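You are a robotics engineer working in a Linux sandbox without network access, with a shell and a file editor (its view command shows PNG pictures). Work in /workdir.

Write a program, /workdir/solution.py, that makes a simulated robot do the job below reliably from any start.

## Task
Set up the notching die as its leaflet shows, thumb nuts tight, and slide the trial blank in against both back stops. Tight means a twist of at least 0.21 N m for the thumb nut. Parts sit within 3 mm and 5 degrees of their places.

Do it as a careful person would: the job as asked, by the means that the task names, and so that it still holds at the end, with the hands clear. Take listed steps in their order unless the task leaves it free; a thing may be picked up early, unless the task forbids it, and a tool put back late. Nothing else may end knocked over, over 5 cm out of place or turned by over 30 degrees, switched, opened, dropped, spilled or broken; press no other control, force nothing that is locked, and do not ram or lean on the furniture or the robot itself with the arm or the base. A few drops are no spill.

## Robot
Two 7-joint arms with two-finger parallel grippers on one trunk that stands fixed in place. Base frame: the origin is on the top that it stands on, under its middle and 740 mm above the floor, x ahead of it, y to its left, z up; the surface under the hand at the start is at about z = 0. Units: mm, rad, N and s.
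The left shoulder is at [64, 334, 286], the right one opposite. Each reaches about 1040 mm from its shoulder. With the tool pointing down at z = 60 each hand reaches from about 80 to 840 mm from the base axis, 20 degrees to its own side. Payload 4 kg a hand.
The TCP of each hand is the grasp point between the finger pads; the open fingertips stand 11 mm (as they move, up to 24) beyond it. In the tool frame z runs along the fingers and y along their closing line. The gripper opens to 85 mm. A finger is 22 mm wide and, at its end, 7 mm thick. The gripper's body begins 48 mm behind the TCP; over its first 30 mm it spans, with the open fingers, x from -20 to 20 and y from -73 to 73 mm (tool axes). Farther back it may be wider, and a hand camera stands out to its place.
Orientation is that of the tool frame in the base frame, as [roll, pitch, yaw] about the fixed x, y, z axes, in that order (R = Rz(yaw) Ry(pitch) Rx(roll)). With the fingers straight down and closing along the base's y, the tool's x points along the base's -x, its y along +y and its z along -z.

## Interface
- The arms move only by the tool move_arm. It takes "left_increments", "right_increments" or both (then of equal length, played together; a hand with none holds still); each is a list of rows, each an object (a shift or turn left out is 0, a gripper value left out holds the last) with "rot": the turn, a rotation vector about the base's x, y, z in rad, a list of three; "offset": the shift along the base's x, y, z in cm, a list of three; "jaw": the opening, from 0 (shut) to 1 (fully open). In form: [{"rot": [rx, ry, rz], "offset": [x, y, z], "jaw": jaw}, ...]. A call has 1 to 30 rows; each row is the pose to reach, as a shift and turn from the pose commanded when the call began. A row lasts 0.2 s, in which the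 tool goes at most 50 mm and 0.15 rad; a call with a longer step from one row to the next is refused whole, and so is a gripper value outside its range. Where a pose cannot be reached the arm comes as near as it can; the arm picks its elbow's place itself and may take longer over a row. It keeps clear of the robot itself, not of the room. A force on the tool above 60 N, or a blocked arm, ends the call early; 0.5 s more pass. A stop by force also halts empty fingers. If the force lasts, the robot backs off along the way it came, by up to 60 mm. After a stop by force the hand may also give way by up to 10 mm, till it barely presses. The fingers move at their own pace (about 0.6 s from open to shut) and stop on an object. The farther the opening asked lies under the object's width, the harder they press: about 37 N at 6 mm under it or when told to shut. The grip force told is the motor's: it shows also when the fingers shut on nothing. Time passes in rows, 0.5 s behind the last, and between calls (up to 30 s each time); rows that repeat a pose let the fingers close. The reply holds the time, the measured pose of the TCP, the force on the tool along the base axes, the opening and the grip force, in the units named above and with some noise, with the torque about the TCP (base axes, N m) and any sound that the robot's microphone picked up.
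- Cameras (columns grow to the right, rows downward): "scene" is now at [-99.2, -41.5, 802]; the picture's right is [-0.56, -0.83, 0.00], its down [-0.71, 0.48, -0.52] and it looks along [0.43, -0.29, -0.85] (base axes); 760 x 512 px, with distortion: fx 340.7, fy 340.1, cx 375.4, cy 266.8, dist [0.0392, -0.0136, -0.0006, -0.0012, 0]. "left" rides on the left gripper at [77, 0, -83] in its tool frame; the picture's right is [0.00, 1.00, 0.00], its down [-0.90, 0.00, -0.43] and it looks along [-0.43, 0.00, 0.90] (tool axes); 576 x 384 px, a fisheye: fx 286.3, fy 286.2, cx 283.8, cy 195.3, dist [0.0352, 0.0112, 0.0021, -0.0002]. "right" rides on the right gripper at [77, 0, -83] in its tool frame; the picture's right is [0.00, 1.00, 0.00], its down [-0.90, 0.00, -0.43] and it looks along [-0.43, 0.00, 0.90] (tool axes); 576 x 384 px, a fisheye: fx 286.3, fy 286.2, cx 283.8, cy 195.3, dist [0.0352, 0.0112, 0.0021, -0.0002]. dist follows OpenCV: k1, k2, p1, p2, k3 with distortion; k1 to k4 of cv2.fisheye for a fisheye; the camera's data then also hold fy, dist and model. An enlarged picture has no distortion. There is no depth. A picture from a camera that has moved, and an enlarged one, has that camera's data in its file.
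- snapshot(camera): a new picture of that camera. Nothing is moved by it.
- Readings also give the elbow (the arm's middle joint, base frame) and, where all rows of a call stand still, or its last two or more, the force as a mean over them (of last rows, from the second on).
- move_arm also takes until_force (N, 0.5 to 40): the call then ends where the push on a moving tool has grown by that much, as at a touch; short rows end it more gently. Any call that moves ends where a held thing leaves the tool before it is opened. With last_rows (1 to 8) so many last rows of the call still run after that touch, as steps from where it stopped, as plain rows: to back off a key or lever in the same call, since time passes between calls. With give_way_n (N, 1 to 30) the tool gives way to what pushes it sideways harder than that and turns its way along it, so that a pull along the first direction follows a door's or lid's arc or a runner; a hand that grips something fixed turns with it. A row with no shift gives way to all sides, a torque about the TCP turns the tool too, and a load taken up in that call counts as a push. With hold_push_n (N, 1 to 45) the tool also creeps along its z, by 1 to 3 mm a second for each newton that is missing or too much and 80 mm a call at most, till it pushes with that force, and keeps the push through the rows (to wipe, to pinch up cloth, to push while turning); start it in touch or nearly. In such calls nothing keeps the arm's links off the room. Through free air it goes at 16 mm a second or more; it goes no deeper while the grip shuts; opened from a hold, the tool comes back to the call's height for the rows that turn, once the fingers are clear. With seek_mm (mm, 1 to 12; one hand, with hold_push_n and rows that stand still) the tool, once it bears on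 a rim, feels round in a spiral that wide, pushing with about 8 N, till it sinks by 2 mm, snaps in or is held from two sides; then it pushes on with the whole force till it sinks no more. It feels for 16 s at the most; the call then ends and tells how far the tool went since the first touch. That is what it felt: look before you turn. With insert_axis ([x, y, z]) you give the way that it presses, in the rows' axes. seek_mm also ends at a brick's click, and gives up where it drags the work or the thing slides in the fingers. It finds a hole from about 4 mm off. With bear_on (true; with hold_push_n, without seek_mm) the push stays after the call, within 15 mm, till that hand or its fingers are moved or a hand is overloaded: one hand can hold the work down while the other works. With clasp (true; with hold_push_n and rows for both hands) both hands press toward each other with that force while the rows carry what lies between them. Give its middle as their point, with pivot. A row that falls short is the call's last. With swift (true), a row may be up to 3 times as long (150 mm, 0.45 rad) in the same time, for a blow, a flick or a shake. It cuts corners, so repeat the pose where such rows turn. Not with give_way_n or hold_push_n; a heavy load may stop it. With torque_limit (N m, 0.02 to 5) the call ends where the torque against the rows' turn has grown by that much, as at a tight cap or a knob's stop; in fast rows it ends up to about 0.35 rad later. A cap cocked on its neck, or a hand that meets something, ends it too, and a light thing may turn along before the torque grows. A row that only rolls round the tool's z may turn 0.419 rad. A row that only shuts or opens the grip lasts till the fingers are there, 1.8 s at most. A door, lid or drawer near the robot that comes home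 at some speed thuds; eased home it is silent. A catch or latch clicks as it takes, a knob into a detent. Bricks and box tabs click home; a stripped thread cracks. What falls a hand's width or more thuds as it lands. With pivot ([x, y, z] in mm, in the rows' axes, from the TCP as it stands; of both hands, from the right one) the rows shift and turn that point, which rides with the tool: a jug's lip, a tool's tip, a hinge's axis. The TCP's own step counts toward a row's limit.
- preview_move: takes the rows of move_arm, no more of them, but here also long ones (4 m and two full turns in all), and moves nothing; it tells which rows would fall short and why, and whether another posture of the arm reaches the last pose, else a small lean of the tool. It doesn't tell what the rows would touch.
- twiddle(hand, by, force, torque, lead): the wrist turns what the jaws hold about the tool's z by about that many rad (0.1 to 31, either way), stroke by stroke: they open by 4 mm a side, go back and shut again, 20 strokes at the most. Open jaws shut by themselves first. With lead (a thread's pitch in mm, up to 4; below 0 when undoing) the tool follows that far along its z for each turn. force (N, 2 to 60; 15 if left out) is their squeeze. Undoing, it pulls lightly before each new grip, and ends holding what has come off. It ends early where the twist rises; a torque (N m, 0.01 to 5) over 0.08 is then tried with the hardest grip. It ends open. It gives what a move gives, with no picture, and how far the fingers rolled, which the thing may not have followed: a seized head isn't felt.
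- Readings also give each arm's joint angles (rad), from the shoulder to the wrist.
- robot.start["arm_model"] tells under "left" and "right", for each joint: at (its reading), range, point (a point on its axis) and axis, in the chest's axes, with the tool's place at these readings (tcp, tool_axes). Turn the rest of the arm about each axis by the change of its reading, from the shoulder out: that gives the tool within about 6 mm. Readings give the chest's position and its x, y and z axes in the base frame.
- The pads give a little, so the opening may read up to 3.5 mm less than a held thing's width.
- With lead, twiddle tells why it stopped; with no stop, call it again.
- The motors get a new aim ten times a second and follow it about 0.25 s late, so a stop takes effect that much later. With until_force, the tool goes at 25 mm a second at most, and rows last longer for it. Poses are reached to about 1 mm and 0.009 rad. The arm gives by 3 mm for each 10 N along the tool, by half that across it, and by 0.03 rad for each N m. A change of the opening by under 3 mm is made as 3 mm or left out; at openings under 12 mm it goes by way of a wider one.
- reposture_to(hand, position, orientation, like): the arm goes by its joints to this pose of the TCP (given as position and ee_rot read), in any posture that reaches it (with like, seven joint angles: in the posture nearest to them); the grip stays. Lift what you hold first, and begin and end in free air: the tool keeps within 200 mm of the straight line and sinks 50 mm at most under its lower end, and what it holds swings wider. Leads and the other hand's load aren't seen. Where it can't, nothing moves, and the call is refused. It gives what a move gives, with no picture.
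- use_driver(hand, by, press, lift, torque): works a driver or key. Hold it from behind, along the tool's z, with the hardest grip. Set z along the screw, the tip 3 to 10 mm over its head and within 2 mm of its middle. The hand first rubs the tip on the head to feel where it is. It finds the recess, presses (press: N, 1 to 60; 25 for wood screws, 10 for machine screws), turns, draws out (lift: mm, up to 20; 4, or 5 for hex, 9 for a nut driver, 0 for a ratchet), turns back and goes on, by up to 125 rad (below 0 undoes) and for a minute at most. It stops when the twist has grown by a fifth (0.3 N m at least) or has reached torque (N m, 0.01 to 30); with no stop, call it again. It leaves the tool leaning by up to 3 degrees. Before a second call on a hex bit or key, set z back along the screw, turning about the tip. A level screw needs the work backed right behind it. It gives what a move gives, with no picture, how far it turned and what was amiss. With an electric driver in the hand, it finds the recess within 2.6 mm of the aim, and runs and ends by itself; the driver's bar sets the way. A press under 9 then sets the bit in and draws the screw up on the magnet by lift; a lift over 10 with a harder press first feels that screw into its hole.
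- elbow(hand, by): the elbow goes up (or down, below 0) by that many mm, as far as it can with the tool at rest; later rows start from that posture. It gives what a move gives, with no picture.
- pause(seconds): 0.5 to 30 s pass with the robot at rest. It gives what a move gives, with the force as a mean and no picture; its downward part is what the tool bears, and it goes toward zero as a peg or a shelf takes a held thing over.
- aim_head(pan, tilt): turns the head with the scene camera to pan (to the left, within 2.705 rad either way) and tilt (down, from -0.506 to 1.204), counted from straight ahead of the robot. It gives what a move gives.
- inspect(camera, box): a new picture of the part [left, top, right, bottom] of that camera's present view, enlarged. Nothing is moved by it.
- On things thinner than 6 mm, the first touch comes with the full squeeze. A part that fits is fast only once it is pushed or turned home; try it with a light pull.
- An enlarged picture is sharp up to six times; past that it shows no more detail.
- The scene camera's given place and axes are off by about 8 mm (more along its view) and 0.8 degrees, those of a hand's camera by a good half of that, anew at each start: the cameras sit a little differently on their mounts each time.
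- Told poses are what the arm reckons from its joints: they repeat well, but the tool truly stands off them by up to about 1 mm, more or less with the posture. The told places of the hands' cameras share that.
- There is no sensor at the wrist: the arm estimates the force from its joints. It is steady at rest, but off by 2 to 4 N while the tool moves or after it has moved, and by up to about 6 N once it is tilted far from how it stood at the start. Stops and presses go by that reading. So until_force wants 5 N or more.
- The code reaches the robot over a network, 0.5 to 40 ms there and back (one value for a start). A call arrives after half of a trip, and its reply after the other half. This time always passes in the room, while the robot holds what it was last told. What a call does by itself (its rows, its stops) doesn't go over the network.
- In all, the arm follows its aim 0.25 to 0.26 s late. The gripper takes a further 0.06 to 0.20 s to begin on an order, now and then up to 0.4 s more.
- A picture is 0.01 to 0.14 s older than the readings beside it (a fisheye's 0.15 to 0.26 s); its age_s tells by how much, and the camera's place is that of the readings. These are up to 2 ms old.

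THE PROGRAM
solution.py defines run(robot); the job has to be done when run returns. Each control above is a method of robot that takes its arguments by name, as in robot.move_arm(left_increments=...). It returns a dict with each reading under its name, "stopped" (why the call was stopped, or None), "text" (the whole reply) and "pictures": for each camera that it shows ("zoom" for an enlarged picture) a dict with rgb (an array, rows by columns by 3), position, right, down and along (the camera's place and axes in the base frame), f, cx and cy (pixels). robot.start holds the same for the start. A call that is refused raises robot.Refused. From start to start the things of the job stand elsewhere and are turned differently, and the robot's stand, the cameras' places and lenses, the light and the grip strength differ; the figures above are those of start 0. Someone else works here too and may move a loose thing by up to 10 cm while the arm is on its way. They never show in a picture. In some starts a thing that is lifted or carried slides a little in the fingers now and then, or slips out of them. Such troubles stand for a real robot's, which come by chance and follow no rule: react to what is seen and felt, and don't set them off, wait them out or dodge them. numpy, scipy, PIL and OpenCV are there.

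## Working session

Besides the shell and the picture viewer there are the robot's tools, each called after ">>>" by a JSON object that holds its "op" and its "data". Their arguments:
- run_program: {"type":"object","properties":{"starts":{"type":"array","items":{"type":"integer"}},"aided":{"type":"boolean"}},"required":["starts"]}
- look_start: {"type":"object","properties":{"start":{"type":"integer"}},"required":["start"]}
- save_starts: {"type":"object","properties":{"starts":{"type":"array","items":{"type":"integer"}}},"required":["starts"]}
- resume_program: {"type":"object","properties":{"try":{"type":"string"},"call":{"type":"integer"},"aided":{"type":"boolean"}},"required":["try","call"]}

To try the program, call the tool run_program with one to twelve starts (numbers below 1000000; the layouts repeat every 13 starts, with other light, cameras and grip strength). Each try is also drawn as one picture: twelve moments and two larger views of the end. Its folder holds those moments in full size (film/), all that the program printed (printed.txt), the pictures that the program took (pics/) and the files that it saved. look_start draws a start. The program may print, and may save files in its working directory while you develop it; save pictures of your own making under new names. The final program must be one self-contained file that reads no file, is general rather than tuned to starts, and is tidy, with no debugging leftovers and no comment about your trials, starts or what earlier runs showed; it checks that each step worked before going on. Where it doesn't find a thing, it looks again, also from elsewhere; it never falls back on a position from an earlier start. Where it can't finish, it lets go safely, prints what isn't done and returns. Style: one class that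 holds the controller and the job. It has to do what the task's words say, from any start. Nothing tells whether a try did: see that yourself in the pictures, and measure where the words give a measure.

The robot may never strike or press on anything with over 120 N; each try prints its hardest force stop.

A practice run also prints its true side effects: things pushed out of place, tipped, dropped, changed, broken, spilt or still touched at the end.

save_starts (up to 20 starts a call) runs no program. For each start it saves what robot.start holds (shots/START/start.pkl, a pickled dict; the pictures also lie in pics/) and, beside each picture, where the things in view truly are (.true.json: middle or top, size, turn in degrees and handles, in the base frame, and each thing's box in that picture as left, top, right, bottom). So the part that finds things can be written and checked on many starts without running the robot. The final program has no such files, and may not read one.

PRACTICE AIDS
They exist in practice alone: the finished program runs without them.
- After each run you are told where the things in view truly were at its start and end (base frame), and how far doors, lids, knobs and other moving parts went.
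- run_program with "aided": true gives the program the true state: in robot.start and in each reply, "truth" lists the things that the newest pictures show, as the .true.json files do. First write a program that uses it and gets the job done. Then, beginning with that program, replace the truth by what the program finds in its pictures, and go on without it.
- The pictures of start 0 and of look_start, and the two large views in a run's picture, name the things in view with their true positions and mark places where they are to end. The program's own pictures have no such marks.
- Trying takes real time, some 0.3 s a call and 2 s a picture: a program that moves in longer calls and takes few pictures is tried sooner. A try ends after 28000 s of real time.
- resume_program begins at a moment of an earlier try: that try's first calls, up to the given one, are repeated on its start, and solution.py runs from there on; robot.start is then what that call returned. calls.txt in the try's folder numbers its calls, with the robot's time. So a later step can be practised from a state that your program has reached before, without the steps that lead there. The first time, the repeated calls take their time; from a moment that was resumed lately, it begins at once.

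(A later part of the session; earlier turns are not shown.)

```bash
cd /workdir; cat dev/p2_vis.py dev/p2b_det.py
```

```text
# ---------------------------------------------------------------------------- pictures

CELL = 2.0
GRID = np.dstack(np.meshgrid(np.arange(-150, 900, CELL), np.arange(-1250, 1250, CELL), indexing="ij"))
COARSE = GRID[::3, ::3]


def cells(points):
    """Index of the cells of the bench map under some points."""
    index = np.rint((np.asarray(points)[..., :2] - GRID[0, 0]) / CELL).astype(int)
    return tuple(np.clip(index, 0, np.array(GRID.shape[:2]) - 1).T)


def distance_to(mask):
    return CELL * cv2.distanceTransform((~mask).astype(np.uint8), cv2.DIST_L2, 5).clip(0, 999)


def broad(mask, width):
    """The parts of a mask on the bench map that are at least that wide."""
    return cv2.morphologyEx(mask.astype(np.uint8), cv2.MORPH_OPEN, np.ones((int(width / CELL) | 1,) * 2)) > 0


def largest(mask):
    """The largest part of a mask that hangs together."""
    labels = ndimage.label(mask)[0]
    return mask & (labels == np.bincount(labels[mask], minlength=1).argmax())


def footprint(bodies, grow):
    """The cells of the bench map under some bodies or within grow mm of them."""
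    mask = np.zeros(GRID.shape[:2], np.uint8)
    for body in bodies:
        cv2.fillConvexPoly(mask, cv2.convexHull(np.transpose(cells(body.corners)[::-1]).astype(np.int32)), 1)
    return distance_to(mask > 0) <= grow


def leeway(kind, pose, free):
    """How far a thing would be from all that is not free, if it were slid to each cell of the coarse map."""
    cornered = placed(SHAPES[kind].bodies, shift(*COARSE[20, 20] - pose[:2, 3]) @ pose)
    covered = footprint(cornered, 0)[:121:3, :121:3].astype(np.uint8)
    return cv2.erode((distance_to(~free) - distance_to(free))[::3, ::3], covered)


def sliding(room, pose):
    """The least cost of sliding a thing from a pose to each cell of the coarse map, and the cell before each."""
    costs, index, links = 1 + 30 * np.exp(-room.clip(-50, 50) / 5), np.arange(room.size).reshape(room.shape), []
    for step in ((0, 1), (1, 0), (1, 1), (-1, 1)):
        here, there = (np.roll(index, times * np.array(step), (0, 1))[1:-1, 1:-1].ravel() for times in (0, 1))
        links.append((np.hypot(*step) * (costs.flat[here] + costs.flat[there]) / 2, here, there))
    weights, here, there = map(np.concatenate, zip(*links))
    graph = coo_matrix((weights, (here, there)), (room.size,) * 2)
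    start = np.linalg.norm(COARSE - pose[:2, 3], axis=2).argmin()
    return dijkstra(graph, directed=False, indices=start, return_predecessors=True)


def trail(previous, cell):
    """The cells on the way to a cell, from the first step on."""
    found = []
    while previous[cell] >= 0:
        found, cell = [cell] + found, previous[cell]
    return found


def shifts(way, pose):
    """The shifts that take a thing from a pose to every fourth cell of a way, and to its last."""
    return [np.r_[point - pose[:2, 3], 0] for point in COARSE.reshape(-1, 2)[way[::-4][::-1]]]


def make_view(picture, mount):
    """An undistorted picture with its camera's pose, corrected by the measured mounting error."""
    axes = np.transpose([picture["right"], picture["down"], picture["along"]])
    told = shift(*picture["position"]) @ turn(Rotation.from_matrix(axes).as_rotvec())
    image = np.log(cv2.GaussianBlur(picture["rgb"].astype(np.float32), (0, 0), 0.8) + 8)
    grain = np.median(np.linalg.norm(image[::3, 1::3] - image[::3, :-1:3], axis=2))
    return SimpleNamespace(told=told, eye=told @ mount, f=picture["f"], image=image, grain=grain,
                           centre=np.array([picture["cx"], picture["cy"]]), screens=[])


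def project(view, points):
    local = moved(inverse(view.eye), points)
    return view.centre + view.f * local[..., :2] / np.maximum(local[..., 2:], 1)


def sample(image, pixels):
    return cv2.remap(image, pixels.astype(np.float32), None, cv2.INTER_LINEAR, borderMode=cv2.BORDER_REPLICATE)


def hidden(points, eye, bodies, grow):
    """Which points the bodies, grown by a margin, hide from an eye."""
    result = np.zeros(len(points), bool)
    for body in bodies:
        here = points @ body.planes[:, :3].T + body.planes[:, 3] - grow
        there = body.planes[:, :3] @ eye + body.planes[:, 3] - grow
        crossing = here / np.where(abs(here - there) < 1e-9, 1e-9, here - there)
        enter = np.where(here > 0, np.where(there < 0, crossing, 2), 0).max(1)
        leave = np.where((here <= 0) & (there > 0), crossing, 1).min(1)
        result |= enter < leave
    return result


def outline(view, kind, pose, screens):
    """The points, with their directions, on those edges of a thing that a picture can show."""
    form, eye = SHAPES[kind], moved(inverse(pose), view.eye[:3, 3])
    edges = [form.edges]
    for x, y, radius, low, high in form.barrels:
        towards = eye[:2] - (x, y)
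        spread = np.arccos(radius / max(np.linalg.norm(towards), radius))
        for angle in (heading(towards) + spread, heading(towards) - spread):
            side = x + radius * np.cos(angle), y + radius * np.sin(angle)
            edges.append(line((*side, low), (*side, high), 1.5))
    edges = np.vstack(edges)
    edges = edges[~hidden(edges[:, :3], eye, form.bodies, -0.8)]
    points = moved(pose, edges[:, :3])
    pixels = project(view, points)
    inside = ((pixels > 4) & (pixels < np.array(view.image.shape[1::-1]) - 5)).all(1)
    return edges[inside & ~hidden(points, view.eye[:3, 3], view.screens + screens, 1.5)]


def cross_sections(view, edges, poses, reach):
    """How clear an edge the picture shows across each edge point, every half pixel within reach.

    Also gives how far each point goes across its edge from the first pose to each of the others.
    """
    pixels = project(view, moved(poses[0], edges[:, :3]))
    along = project(view, moved(poses[0], edges[:, :3] + 0.1 * edges[:, 3:])) - pixels
    along /= np.linalg.norm(along, axis=1, keepdims=True) + 1e-9
    across = along[:, ::-1] * (-1, 1)
    slopes = [((project(view, moved(pose, edges[:, :3])) - pixels) * across).sum(1) for pose in poses[1:]]
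    track = pixels[:, None] + np.arange(-reach - 1, reach + 1.1, 0.5)[:, None] * across[:, None]
    strips = [sample(view.image, track + step * along[:, None]) for step in (-2, 0, 2)]
    strip = sum(strips) / 3
    rise = np.linalg.norm(strip[:, 4:] - strip[:, :-4], axis=2)
    askew = np.linalg.norm(strips[2] - strips[0], axis=2)[:, 2:-2] / 2
    rise = np.maximum(rise - 0.5 * askew, 0)
    return rise / (rise + 0.04 + 3 * view.grain), np.transpose(slopes)


def align(views, kind, pose, spread, screens=(), frame=None):
    """Fits a thing's edges to pictures; returns its pose and the share of its edges that match.

    spread tells how far the first pose may be off, along and about the axes of frame, which by
    default are the base axes in the thing's middle. The search narrows round by round.
    """
    frame = shift(*moved(pose, SHAPES[kind].middle)) if frame is None else frame
    basis = np.diag(spread)[np.flatnonzero(spread)]
    random = np.random.default_rng(0)

    def posed(amounts):
        return frame @ nudge(amounts @ basis) @ inverse(frame) @ pose

    def measure(amounts, scale):
        poses = [posed(amounts + step) for step in np.eye(len(basis) + 1, len(basis), -1) / 100]
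        seen = [(view, outline(view, kind, poses[0], list(screens))) for view in views]
        seen = [(view, edges) for view, edges in seen if len(edges) >= 12]
        if not seen:
            return None, None
        pixels_per_mm = max(view.f / apart(view.eye, frame)[0] for view, _ in seen)
        far = np.linalg.norm(np.multiply(spread, np.repeat([1, SHAPES[kind].size.max() / 2], 3)))
        reach = int(min(2 * scale * far * pixels_per_mm, 120)) + 3
        strength, slopes = zip(*(cross_sections(view, edges, poses, reach) for view, edges in seen))
        return np.vstack(strength), 200 * np.vstack(slopes)

    amounts, share = np.zeros(len(basis)), 0.0
    for scale in (1, 0.45, 0.2, 0.08, 0, 0, 0):
        strength, slopes = measure(amounts, scale)
        if strength is None:
            return pose, 0.0
        rows, middle = np.arange(len(strength)), strength.shape[1] // 2
        if scale:
            width = 1 + 2 * int(0.12 * scale * np.median(np.linalg.norm(slopes, axis=1)))
            strength = ndimage.uniform_filter1d(ndimage.maximum_filter1d(strength, width), width)
            steps = scale * random.normal(size=(3000, len(basis)))
            steps[0] = 0
            columns = np.clip(np.rint(middle + steps @ slopes.T).astype(int), 0, 2 * middle)
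            score = strength[rows, columns].mean(1) - 0.004 * ((amounts + steps) ** 2).sum(1)
            amounts = amounts + steps[score.argmax()]
            continue
        peak = 1 + (strength * np.exp(-np.linspace(-1, 1, 2 * middle + 1) ** 2 / 2))[:, 1:-1].argmax(1)
        before, best, after = (strength[rows, peak + k] for k in (-1, 0, 1))
        bow = np.minimum(before - 2 * best + after, -1e-6)
        misses = peak - middle + np.clip((before - after) / (2 * bow), -1, 1)
        weights = np.where(best > 0.3, best, 0) / (1 + (misses / 2) ** 2)
        normal = slopes.T * weights @ slopes + 20 * np.eye(len(basis))
        amounts = amounts + np.linalg.solve(normal, slopes.T @ (weights * misses) - 20 * amounts)
        share = np.mean((best > 0.35) & (abs(misses) < 3))
    return posed(amounts), share


def silhouette(view, bodies, grow):
    """The pixels that some bodies cover, and those within grow pixels of them."""
    mask = np.zeros(view.image.shape[:2], np.uint8)
    for body in bodies:
        depth = moved(inverse(view.eye), body.corners)[:, 2] - 10
        front, back = body.corners[depth > 0], body.corners[depth <= 0]
        if len(front):
            share = depth[depth > 0, None] / (depth[depth > 0, None] - depth[depth <= 0])
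            cuts = front[:, None] + share[..., None] * (back - front[:, None])
            pixels = project(view, np.vstack([front, cuts.reshape(-1, 3)])).clip(-3e4, 3e4)
            cv2.fillConvexPoly(mask, cv2.convexHull(pixels.round().astype(np.int32)), 1)
    return cv2.dilate(mask, np.ones((2 * grow + 1,) * 2)) > 0


def overhead(view, layer, height):
    """A layer of a picture, laid on the bench map as if all it shows were at one height."""
    local = inverse(view.eye)[:3] @ [[0, CELL, GRID[0, 0, 0]], [CELL, 0, GRID[0, 0, 1]], [0, 0, height], [0, 0, 1]]
    lens = np.array([[view.f, 0, view.centre[0]], [0, view.f, view.centre[1]], [0, 0, 1]])
    plan = cv2.warpPerspective(layer.astype(np.float32), lens @ local, GRID.shape[1::-1],
                               flags=cv2.INTER_LINEAR | cv2.WARP_INVERSE_MAP)
    rows, columns = np.ogrid[:plan.shape[0], :plan.shape[1]]
    return plan * (local[2, 0] * columns + local[2, 1] * rows + local[2, 2] > 0)


def colours(view, shown):
    """Which pixels show the green mat, which something yellow, pale or dark, and which mirror the yellow shoe."""
    red, green, blue = cv2.split(cv2.GaussianBlur(view.image, (0, 0), 1.0))
    greenness, warmth, light = green - (red + blue) / 2, red - blue, (red + green + blue) / 3
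    cool = shown & (warmth < np.percentile(warmth[shown], 15) + 0.25)
    lit = cool & (light > np.median(light[cool]) - 0.5)
    level = np.percentile(greenness[lit], 70)
    likely = lit & (abs(greenness - level) < 0.03)

    def above_mat(layer):
        weight, total = (cv2.blur(np.float32(likely * value), (121, 121)) for value in (1, layer))
        return layer - (total + 0.02 * np.median(layer[likely])) / (weight + 0.02)

    greenness, warmth, light = map(above_mat, (greenness, warmth, light))
    grey = ((greenness < -0.025) | (light > 0.35) | (light < -0.65)) & (warmth < 0.22)
    return {"mat": ~grey & (warmth < 0.1), "yellow": (warmth > 0.45) & (greenness > 0),
            "pale": grey & (light > -0.1), "dark": grey & (light < 0.2),
            "pale sheen": (abs(warmth - 0.45) < 0.25) & (light > -0.3), "dark sheen": (warmth > 0.2) & (light < -0.2)}


def looks(colour, filled, least, height, turns, outlines, near, far):
    """How a thing shows from above.

    Its colour fills a share of its outlines, which lie at a height, and is absent from a band
    between near and far round them. A sighting has to match by at least a given amount.
    """
    return SimpleNamespace(colour=colour, filled=filled, least=least, height=height, turns=turns,
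                           outlines=outlines, near=near, far=far)


def grounded(kind, spin):
    """The pose in which a part that is turned so rests on the bench, with its main body over the origin."""
    bodies = placed(SHAPES[kind].bodies, spin)
    return shift(*-bodies[-1].middle[:2], -min(body.corners[:, 2].min() for body in bodies)) @ spin


HALF_TURN = range(0, 180, 6)
VOXEL = 3.0
YAWS = np.arange(12) * np.pi / 6
ROUND = ("nut", "stop")
HOLDER_FLOOR, HOLDER_TOP, STAND_TOP = 5.0, 18.0, SHAPES["stand"].size[2]
TUMBLED = {kind: [grounded(kind, turn(Y, angle)) for angle in (np.pi / 2, np.pi)] for kind in ROUND}
TUMBLED["insert"] = [grounded("insert", turn(axis, np.pi / 2)) for axis in (X, Y, -Y)]
TOPPLING = {kind: [grounded(kind, turn(X, angle)) for angle in (1.05, -1.05)] for kind in ("gauge", "stripper")}
LOOKS = {
    "die": looks("yellow", 1, 0.7, SHOE_TOP, range(-60, 61, 6),
                 [rectangle(-83, 88, 74 * side, 141 * side) for side in (1, -1)], 8, 30),
    "blank": looks("pale", 0.98, 0.86, 1, HALF_TURN, [rectangle(-58, 58, -90, 90)], 6, 20),
    "stripper": looks("yellow", 0.9, 0.7, 7, HALF_TURN, [rectangle(-66, 66, -21, 21)], 7, 16),
    "gauge": looks("pale", 0.7, 0.68, 8, HALF_TURN, [rectangle(-70, 70, -11, 11)], 5, 14),
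    "insert": looks("dark", 0.7, 0.62, 14, range(0, 180, 10), [rectangle(-22, 22, -13, 13)], 5, 14),
    "nut": looks("dark", 0.7, 0.62, 15, [0], [circle(0, 0, 12)], 5, 14),
    "stop": looks("yellow", 0.62, 0.62, 20, [0], [circle(0, 0, 4.5)], 16, 22),
}


@lru_cache(maxsize=None)
def stencil(kind, degrees):
    """Weights that count a colour for a thing within its outline and against it just outside."""
    outlines, near, far = LOOKS[kind].outlines, LOOKS[kind].near, LOOKS[kind].far
    size = int(np.linalg.norm(np.vstack(outlines), axis=1).max() + far) // int(CELL) + 2
    inside = np.zeros((2 * size + 1,) * 2, np.uint8)
    for corners in outlines:
        spots = np.array(corners) @ turn(Z, np.radians(degrees))[:2, :2].T / CELL + size
        cv2.fillConvexPoly(inside, np.rint(spots[:, ::-1] * 16).astype(np.int32), 1, shift=4)
    around = (distance_to(inside > 0) > near) & (distance_to(inside > 0) <= far)
    return ((inside / inside.sum() - around / around.sum()) / 2).astype(np.float32)


def patches(view, kind, layers, shown, least, raised=0):
    """Rough poses of patches that have a thing's colour and outline, the likeliest first."""
    turns = LOOKS[kind].turns
    plan = overhead(view, np.where(layers[LOOKS[kind].colour], 1, -1) * shown, LOOKS[kind].height + raised)
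    if not (plan > 0).any():
        return []
    left, top, width, depth = cv2.boundingRect((plan > 0).astype(np.uint8))
    part = np.s_[max(top - 60, 0):top + depth + 60, max(left - 60, 0):left + width + 60]
    scores = np.array([cv2.filter2D(plan[part], -1, stencil(kind, degrees), borderType=cv2.BORDER_CONSTANT)
                       for degrees in turns])
    best, found = scores.max(0), []
    while best.max() > least and len(found) < 8:
        cell = np.unravel_index(best.argmax(), best.shape)
        yaw = np.radians(turns[scores[:, cell[0], cell[1]].argmax()])
        found.append(shift(*GRID[part][cell]) @ turn(Z, yaw))
        best[np.linalg.norm(GRID[part] - GRID[part][cell], axis=2) < max(20, SHAPES[kind].size.max() / 2)] = 0
    return found


def guesses(kind, rough, fallen):
    """The ways in which a thing may rest where a patch of its colour was seen."""
    if kind == "blank":
        return [rough @ turn(Z, np.pi * (rough[0, 0] < 0))]
    ends = (0, np.pi) if kind in ("insert", "stripper") else (0,)
    poses = [rough @ turn(Z, yaw) for yaw in ends] + [rough @ shift(z=HOLDER_FLOOR)] * (kind == "stop")
    for rest in TUMBLED.get(kind, [])[:None if fallen else kind == "stop"]:
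        poses += [rough @ turn(Z, yaw) @ rest for yaw in (YAWS[::2] if on_end(rest) else ends)]
    return poses


def lying(pose):
    return abs(pose[2, 2]) < 0.7


def on_end(pose):
    return abs(pose[2, 0]) > 0.7


def slack(kind, pose):
    """How far the turn of a thing may be from a guess at it."""
    return 0.3 if on_end(pose) else 4 / SHAPES[kind].size.max() * (kind not in ROUND)


def oddities(view, kind, painted, screens):
    """A layer that is 1 where a picture has a part's colour, unless a known body explains it (0), and else -1."""
    shown, colour, alike = ~silhouette(view, view.screens + screens, 4), LOOKS[kind].colour, False
    for body, paint in sorted(painted, key=lambda item: item[0].middle[2]):
        alike = np.where(silhouette(view, [body], 2 * (paint == colour)), paint == colour, alike)
    layers = colours(view, shown)
    shown[[0, -1]] = shown[:, [0, -1]] = False
    return np.float32(np.where(layers[colour] | layers.get(f"{colour} sheen", False), ~alike, -1) * shown)


def fallen_poses(kind, points, votes, heights, count=6000):
    """Poses in which a part, lying anyhow on a map of heights, best fills the points in space that votes are for."""
    form, random, reach = SHAPES[kind], np.random.default_rng(0), SHAPES[kind].size.max() / 2
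    cube = np.array([point for point in product((-1, -0.5, 0, 0.5, 1), (-1, 0, 1), (-1, 0, 1)) if any(point[1:])])
    probes = np.vstack([cube * form.size * (0.3 if kind in ROUND else 0.42), cube * (form.size / 2 + 4)])
    skin = np.vstack([(form.edges[::len(form.edges) // 40 + 1, :3] - form.middle) * (k, k, 1) for k in (1, 0.5)])
    likely = points[ndimage.uniform_filter(votes, 3) > 0.3]
    if not len(likely):
        return []
    rests = Rotation.from_matrix([rest[:3, :3] for rest in [np.eye(4)] + {**TUMBLED, **TOPPLING}.get(kind, [])])
    spins = Rotation.from_rotvec(np.outer(random.uniform(-np.pi, np.pi, count), Z))
    spins, spots = spins * rests[random.integers(len(rests), size=count)], random.choice(likely, count)
    for scale in 0.72 ** np.arange(9):
        spins = Rotation.from_rotvec(random.normal(0, scale * min(0.4, 25 / reach), (count, 3))) * spins
        spots, axes = random.normal(spots, scale * reach / 3), spins.as_matrix().transpose(0, 2, 1)
        under = spots[:, None] + skin @ axes
        spots[:, 2] += (heights[cells(under)].T - under[..., 2]).max(1)
        index = (spots[:, None] + probes @ axes - points[0, 0, 0]) / VOXEL
        inside, around = np.split(ndimage.map_coordinates(votes, index.T, order=1, mode="nearest"), 2)
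        ranking = (around.clip(0) - inside).mean(0).argsort()
        families = np.c_[spots[ranking, :2] // max(15, reach / 3), abs(axes[ranking]).argmax(2)]
        best = np.resize(ranking[np.sort(np.unique(families, axis=0, return_index=True)[1])[:60]], count)
        spins, spots = spins[best], spots[best]
    either_end = np.eye(4), turn(X if kind in ROUND else Z, np.pi)
    return [shift(*spot) @ turn(spin) @ end @ shift(*-form.middle)
            for spot, spin in zip(spots[:14], spins.as_rotvec()) for end in either_end]


def refined(views, kind, pose, screens):
    """Fits a part's edges from a pose that is rough in every way; a fit that is mostly hidden counts less."""
    form = SHAPES[kind]
    spread = np.r_[5, 5, 5, 10 / np.hypot(form.size[[1, 2, 0]], form.size[[2, 0, 1]])]
    for scale in (1, 0.5):
        pose, share = align(views, kind, pose, scale * spread, screens, pose @ shift(*form.middle))
    visible, whole = (sum(len(outline(view, kind, pose, hiding)) for view in views) for hiding in (screens, []))
    return pose, share * min(1, 2 * visible / (whole + 1))


def centre(kind, pose):
    return moved(pose, SHAPES[kind].middle)


def overlap(kind, pose, other_kind, other_pose):
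    """Whether two sightings claim the same place on the bench."""
    def within(kind, pose, point):
        local = moved(inverse(pose), point) - SHAPES[kind].middle
        return (abs(local) < SHAPES[kind].size / 2 + (5, 5, 15)).all()

    return (within(kind, pose, centre(other_kind, other_pose))
            or within(other_kind, other_pose, centre(kind, pose)))


def zones(view, kind, pose):
    """The pixels that a thing covers, those just outside it, and those a little farther off."""
    covered = silhouette(view, placed(SHAPES[kind].bodies, pose), 0)
    outside = distance_to(covered) * apart(view.eye, pose)[0] / (CELL * view.f)
    return covered, (outside > 2.5) & (outside < 6), abs(outside - 14) < 4


def likeness(view, kind, pose, layers, shown):
    """Shares of a thing's colour within its outline and just outside it, and of mat around it."""
    colour = layers[LOOKS[kind].colour]
    return [(layer & zone & shown).sum() / max((zone & shown).sum(), 0.4 * zone.sum(), 1)
            for layer, zone in zip((colour, colour, layers["mat"]), zones(view, kind, pose))]


def contrast(view, layer, kind, pose):
    """By how much a layer within a thing's outline outweighs what spills over it, as a shadow would."""
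    covered, beside, _ = zones(view, kind, pose)
    return np.r_[0, layer[covered]].mean() - 2 * np.r_[0, layer[beside]].clip(0).mean()


def hollow(view, point):
    """Whether a bright yellow ring with a dull middle shows near a point, as on a brass nut."""
    across = np.dstack(np.meshgrid(*2 * [np.arange(-18, 19)]))
    patch = np.exp(sample(view.image, project(view, point + across @ view.eye[:3, :2].T)))
    warmth = patch[..., 0] - patch[..., 2]
    levels = np.linspace(np.median(warmth), warmth.max(), 11)[1:-1]
    pits = sum(ndimage.binary_fill_holes(warmth > level) & (warmth <= level) for level in levels)
    return pits[6:-6, 6:-6].sum() > 20


def sightings(view, layers, shown, screens, fallen):
    """The loose parts that a picture shows: kind, pose and how well each matches, up to 1."""
    found = []
    for kind, raised in [(kind, 0) for kind in STEPS] + [("blank", STAND_TOP)] + [("blank", 0)] * ("blank" in fallen):
        for rough in patches(view, kind, layers, shown, 0.55, raised):
            poses = guesses(kind, shift(z=raised) @ rough, kind in fallen)
            if likeness(view, kind, poses[0], layers, shown)[2] < 0.4:
                continue
            fits = [align([view], kind, pose, (3, 3, 0, 0, 0, slack(kind, pose)), screens) for pose in poses]
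            pose, share = max(fits, key=lambda fit: fit[1])
            within, beside, _ = likeness(view, kind, pose, layers, shown)
            match = share * min(1, within / LOOKS[kind].filled) * (1 - 1.5 * beside)
            if match > LOOKS[kind].least:
                found.append((kind, pose, match))
    kept = []
    for kind, pose, match in sorted(found, key=lambda sighting: -sighting[2]):
        if not any(overlap(kind, pose, *other[:2]) for other in kept):
            kept.append((kind, pose, match))
    return kept
```

```bash
cd /workdir; cat dev/p2c_job.py
```

```text
# ---------------------------------------------------------------------------- the leaflet's steps

GAUGE_TOP = PLATE_TOP + SHAPES["gauge"].size[2]
STRIPPER_TOP = GAUGE_TOP + SHAPES["stripper"].size[2]
THREAD = 7.5
STEPS = {
    "insert": [shift(x, side * (PIN_Y - 11.5), SHOE_TOP) @ turn(Z, side * np.pi / 2)
               for x in (PIN_X, -PIN_X) for side in (1, -1)],
    "stop": [shift(STOP_X, side * STOP_Y, PLATE_TOP - SHANK) for side in (1, -1)],
    "gauge": [shift(0, side * PIN_Y, PLATE_TOP) for side in (1, -1)],
    "stripper": [turn(Z, yaw) @ shift(0, PIN_Y - 10, GAUGE_TOP) for yaw in (0, np.pi)],
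    "nut": [shift(0, side * PIN_Y, STRIPPER_TOP + THREAD) for side in (1, -1)],
}
ALIKE = {"insert": [0], "stripper": [0], "gauge": [0, np.pi], "nut": YAWS, "stop": YAWS}
FREE_ABOVE = {"insert": PIN_TOP, "stop": PLATE_TOP, "gauge": STUD_TOP, "stripper": STUD_TOP, "nut": STUD_TOP}
TILTS = np.radians([0, 15, -15, 28, -28, 40, -40, 50, -50])
TIP_GAP = 1.6


def footing(kind, pose):
    """A frame in the middle of a thing's main body: z is square to the side that it rests on, x lies along it."""
    axes, middle = pose[:3, :3].T, SHAPES[kind].bodies[-1].middle
    up = abs(axes[:, 2]).argmax()
    x, z = axes[int(up == 0)], axes[up] * np.sign(axes[up, 2])
    if kind in ROUND and lying(pose):
        x, z, middle = axes[2], Z - axes[2] * axes[2, 2], SHAPES[kind].middle
    frame = shift(*moved(pose, middle))
    frame[:3, :3] = np.transpose([x, np.cross(z, x), z]) / (1, np.linalg.norm(z), np.linalg.norm(z))
    return frame


def holds(kind, pose, size):
    """Where the fingers may close on a thing: a cost, a turn and a shift in its footing, and the width."""
    if kind in ROUND and lying(pose):
        head = 10 if kind == "stop" else 2.5
        return ([(0, angle, head * np.cos(angle), size[1]) for angle in (0, np.pi)]
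                + [(1, side * np.pi / 2, 0, SHAPES[kind].size[2]) for side in (1, -1)])
    if kind in ROUND:
        aside = product(np.r_[YAWS, YAWS + np.pi / 12], (6, -6) if pose[2, 2] > 0 else ())
        return [(0, angle, 0, size[1]) for angle in YAWS] + [(0.9, angle, x, size[1]) for angle, x in aside]
    offsets = (0, 10, -10) if kind == "insert" else (0, 14, -14, 28, -28, 42, -42)
    lengthwise = [(1, side * np.pi / 2, 0, size[0]) for side in (1, -1) if size[0] < 60]
    return [(abs(x) / 20, angle, x, size[1]) for x in offsets for angle in (0, np.pi)] + lengthwise


def grasps(kind, pose, tilts=TILTS):
    """Ways to pinch a resting thing: a cost, the tool's pose in the thing's frame, and the width.

    A tumbled thing is taken slantwise, with the pads short of the side that it is to rest on next.
    One that lies on the die or leans may be taken higher up.
    """
    frame, found = footing(kind, pose), []
    corners = [body.corners for body in placed(SHAPES[kind].bodies, inverse(frame) @ pose)]
    whole, size = np.vstack(corners), np.ptp(corners[-1], axis=0)
    low = max(whole[:, 2].min() + TIP_GAP, -size[2] / 2 - 1, -15)
    if kind == "stop" and pose[2, 2] > 0.7:
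        low = max(-size[2] / 2, HOLDER_TOP + 0.4 - frame[2, 3]) + TIP_GAP
    tumbled = pose[2, 2] < (-0.7 if kind == "stop" else 0.7)
    cramped = on_die(pose) or frame[2, 2] < 0.995 or lying(pose) and kind in TOPPLING
    lifts = [0, *np.arange(3, size[2] / 2 - low - 3 if cramped else 0, max(3, size[2] / 5))]
    for (cost, angle, x, width), tilt, lift in product(holds(kind, pose, size), tilts, lifts):
        facing = turn(Y, tilt) @ DOWN
        pad = moved(facing, list(product(np.linspace(-11, 11, 23), [0], fingertip(width) - np.arange(38))))
        height, ahead = low + lift - pad[:, 2].min(), -np.sign(tilt)
        x -= pad[pad[:, 2] + height < size[2] / 2, 0].mean()
        if tumbled and abs(tilt) > 0.6:
            reach = (ahead * whole @ turn(Z, angle)[:3, 0]).max()
            x = ahead * (reach - TIP_GAP - (ahead * pad[:, 0]).max())
        grip = inverse(pose) @ frame @ turn(Z, angle) @ shift(x, 0, height) @ facing
        found.append((cost + 2 * tilt ** 2 + 3 * lift / size[2], grip, width))
    return sorted(found, key=lambda grasp: grasp[0])


def cargo(kind, grip):
    """Points of a held thing in the tool's frame."""
    return moved(inverse(grip), SHAPES[kind].edges[::2, :3])


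def seating(kind, seat, grip, width):
    """The tool pose that brings a held thing onto a seat, or as near as the fingertips allow."""
    tips = moved(seat @ grip, [(x, 0, fingertip(width)) for x in (-11, 11)])[:, 2].min()
    ground = seat[2, 3] + SHANK * (kind == "stop") if on_die(seat) else 0
    return shift(z=max(0, ground + 1 - tips)) @ seat @ grip


def on_die(seat):
    return seat[2, 3] > SHOE_TOP - 5


def placings(kind, grip, width, seats):
    """The number and pose of each seat on which a held thing can be set from above, and the tool's pose there."""
    for (index, seat), yaw in product(enumerate(seats), ALIKE[kind]):
        seat = seat @ turn(Z, yaw)
        if seat[2] @ grip[:, 2] < -0.5:
            tool = seating(kind, seat, grip, width)
            if tool[2, 3] - seat[2] @ grip[:, 3] < (7 if kind == "stop" and on_die(seat) else 1.5):
                yield index, seat, tool


def misplaced(kind, pose, seat):
    """How far a thing is from a seat, in mm and rad, leaving out turns that change nothing."""
    length, angle = apart(pose, seat)
    return length, np.arccos(min(1, pose[:3, 2] @ seat[:3, 2])) if kind in ROUND else angle


def pressings(kind, pose):
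    """Ways to set the fingertips on top of a resting thing: a cost, the tool's pose and its opening.

    A thing that leans is best pressed where it is lowest, which spares what it leans on.
    """
    size, body, found = SHAPES[kind].size, placed(SHAPES[kind].bodies, pose)[-1], []
    roof, long, frame = body.planes[body.planes[:, 2] > 0.1], size[0] > 60, turn(Z, heading(pose[:3, 0]))
    leaning = int(long and abs(pose[2, 2]) < 0.998)
    shares = list(product((0, 0.15, -0.15, 0.3, -0.3, *(0.42, -0.42) * leaning), (0, 0.25, -0.25)))
    shares = np.array([(0, 0)] if kind in ROUND else shares)
    spots = body.middle[:2] + shares * size[:2] @ frame[:2, :2].T
    tops = (-(spots @ roof[:, :2].T + roof[:, 3]) / roof[:, 2]).min(1)
    costs = abs(shares) @ (3, 2) + leaning * (tops - tops.min())
    for (cost, spot, top), yaw, tilt in product(zip(costs, spots, tops), YAWS, TILTS[[0, 3, 4, 7, 8]] * 0.9):
        opening = 30 * int(long and abs(np.sin(yaw)) > 0.99)
        tip = shift(-11 * np.sign(tilt), 0, -fingertip(opening))
        tool = shift(*spot, top) @ frame @ turn(Z, yaw) @ turn(Y, tilt) @ DOWN @ tip
        found.append((cost + abs(tilt) + 0.6 * (long and not opening), tool, opening))
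    return sorted(found, key=lambda pressing: pressing[0])


# ---------------------------------------------------------------------------- the blank

STAND = shift(15, 0, -STAND_TOP)
HOME = shift(z=PLATE_TOP)
LEAVE_OPENING, HANDING_OPENING = 26, 44
HANDING_COST = 4.0
BRINK = 22
PAD = np.array(list(product((-11, -5, 0, 5, 11), [0], fingertip(1) - np.arange(0, 38, 3))))


def level(x, y, z, yaw, roll):
    """The pose of a level tool that closes upright, with its shut fingertips at a point."""
    return shift(x, y, z + 0.5) @ turn(Z, yaw) @ turn(Y, np.pi / 2) @ turn(Z, roll) @ shift(z=-fingertip(1))


def on_stand(pose):
    return abs(pose[2, 3] - STAND_TOP) < 3 and pose[2, 2] > 0.999


def off_stand(stand, tool):
    """How far a level tool's pads are from the stand's sides."""
    return (abs(moved(inverse(stand) @ tool, PAD)[:, :2]) - SHAPES["stand"].size[:2] / 2).max(1).min()


def ledge_tools(stand):
    """Level tool poses all round the stand, with the lower finger as near to it as is safe."""
    for yaw, aside, roll in product(np.arange(48) * np.pi / 24, range(-70, 71, 14), (np.pi / 2, -np.pi / 2)):
        tool = stand @ turn(Z, yaw) @ level(-130, aside, STAND_TOP, 0, roll)
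        for _ in range(8):
            tool = tool @ shift(z=off_stand(stand, tool) - 6)
        if off_stand(stand, tool) < 7:
            yield tool


def pitched(stand, flat, gap):
    """A level tool pose, tipped about the stand's far corner until the gripper is a gap above the bench.

    Also gives the opening with which the lower finger then passes under the blank, or None.
    """
    corners = moved(stand, SHAPES["stand"].bodies[0].corners)
    pivot = shift(*corners[(corners @ (flat[:3, 2] + Z)).argmax()])
    for pitch in np.arange(0.08, 0.4, 0.015):
        tool = pivot @ turn(np.cross(Z, flat[:3, 2]), pitch) @ inverse(pivot) @ flat
        opening = 4 * int((tool[2, 3] - flat[2, 3]) / 2) + 10
        if opening < OPEN and moved(tool, gripper(opening).points)[:, 2].min() > gap:
            return tool, opening
    return flat, None


def bite(grip):
    """The share of the pads that lies on the blank."""
    return (abs(moved(grip, PAD)[:, :2]) < SHAPES["blank"].size[:2] / 2).all(1).mean()


def pinch_cost(grip):
    """How poor a hold on the blank's faces is: infinite if it is too shallow, or the blank is in the way."""
    if not 0.38 < bite(grip) < 0.95:
        return np.inf
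    points = cargo("blank", grip)
    gap = min((points @ body.planes[:, :3].T + body.planes[:, 3]).max(1).min() for body in gripper(48).bodies)
    return 2 * max(0, 0.7 - bite(grip)) + np.linalg.norm(grip[:2, 3]) / 100 if gap > 6 else np.inf


@lru_cache(maxsize=None)
def rim_grips():
    """Grips all round the blank."""
    grips = []
    for yaw, aside, share in product(np.arange(24) * np.pi / 12, range(-75, 76, 25), (0.5, 0.68)):
        grip = next((grip for grip in (turn(Z, yaw) @ level(x, aside, 0, 0, np.pi / 2) for x in range(-100, 0, 2))
                     if bite(grip) > share), None)
        if grip is not None and pinch_cost(grip) < np.inf:
            grips += [grip, grip @ turn(Z, np.pi)]
    return grips


def from_behind(grip):
    """A grip on the blank, which is alike when turned end for end, as one on its trailing half."""
    return turn(Z, np.pi * (grip[0, 3] > 0)) @ grip


def edge_grips():
    """Grips on the blank's trailing edge, each with its cost, the best first."""
    grips = [level(-34, y, 0, yaw * np.pi / 12, roll)
             for y, yaw, roll in product(range(-56, 57, 14), range(-3, 4), (np.pi / 2, -np.pi / 2))]
    costs = np.array([pinch_cost(grip) + abs(grip[1, 2]) / 2 for grip in grips])
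    return [(costs[k], grips[k]) for k in costs.argsort() if costs[k] < np.inf]


def feeding(x, z):
    """The blank's pose in the die's frame, nose down a little, with its leading edge at x and z."""
    return shift(x, 0, z) @ turn(Y, 0.06) @ shift(-SHAPES["blank"].size[0] / 2)


def withdrawn(tool, grip, up=Z):
    """The pose of a tool after it has drawn back clear of the blank, whose face looks up."""
    for length in range(44, 200, 8):
        points = moved(grip @ shift(z=-length), gripper(HANDING_OPENING).points)
        if (abs(points[:, :2]) - SHAPES["blank"].size[:2] / 2).max(1).min() > 16:
            break
    return shift(*-length * (tool[:3, 2] - up * (up @ tool[:3, 2]))) @ tool


def pushings():
    """Ways to set the sides of the shut fingers against the edge of the blank at home: a cost and the tool's pose."""
    for side, lean, yaw in product(TILTS[:5], TILTS[:7], (0, np.pi)):
        contact = shift(-SHAPES["blank"].size[0] / 2 - 11 / np.cos(lean), 0, PLATE_TOP)
        facing = turn(X, side) @ turn(Y, lean) @ turn(Z, yaw) @ DOWN
        yield 3 * side ** 2 + lean ** 2 + (lean > 0), contact @ facing @ shift(z=15 - fingertip(0))
```

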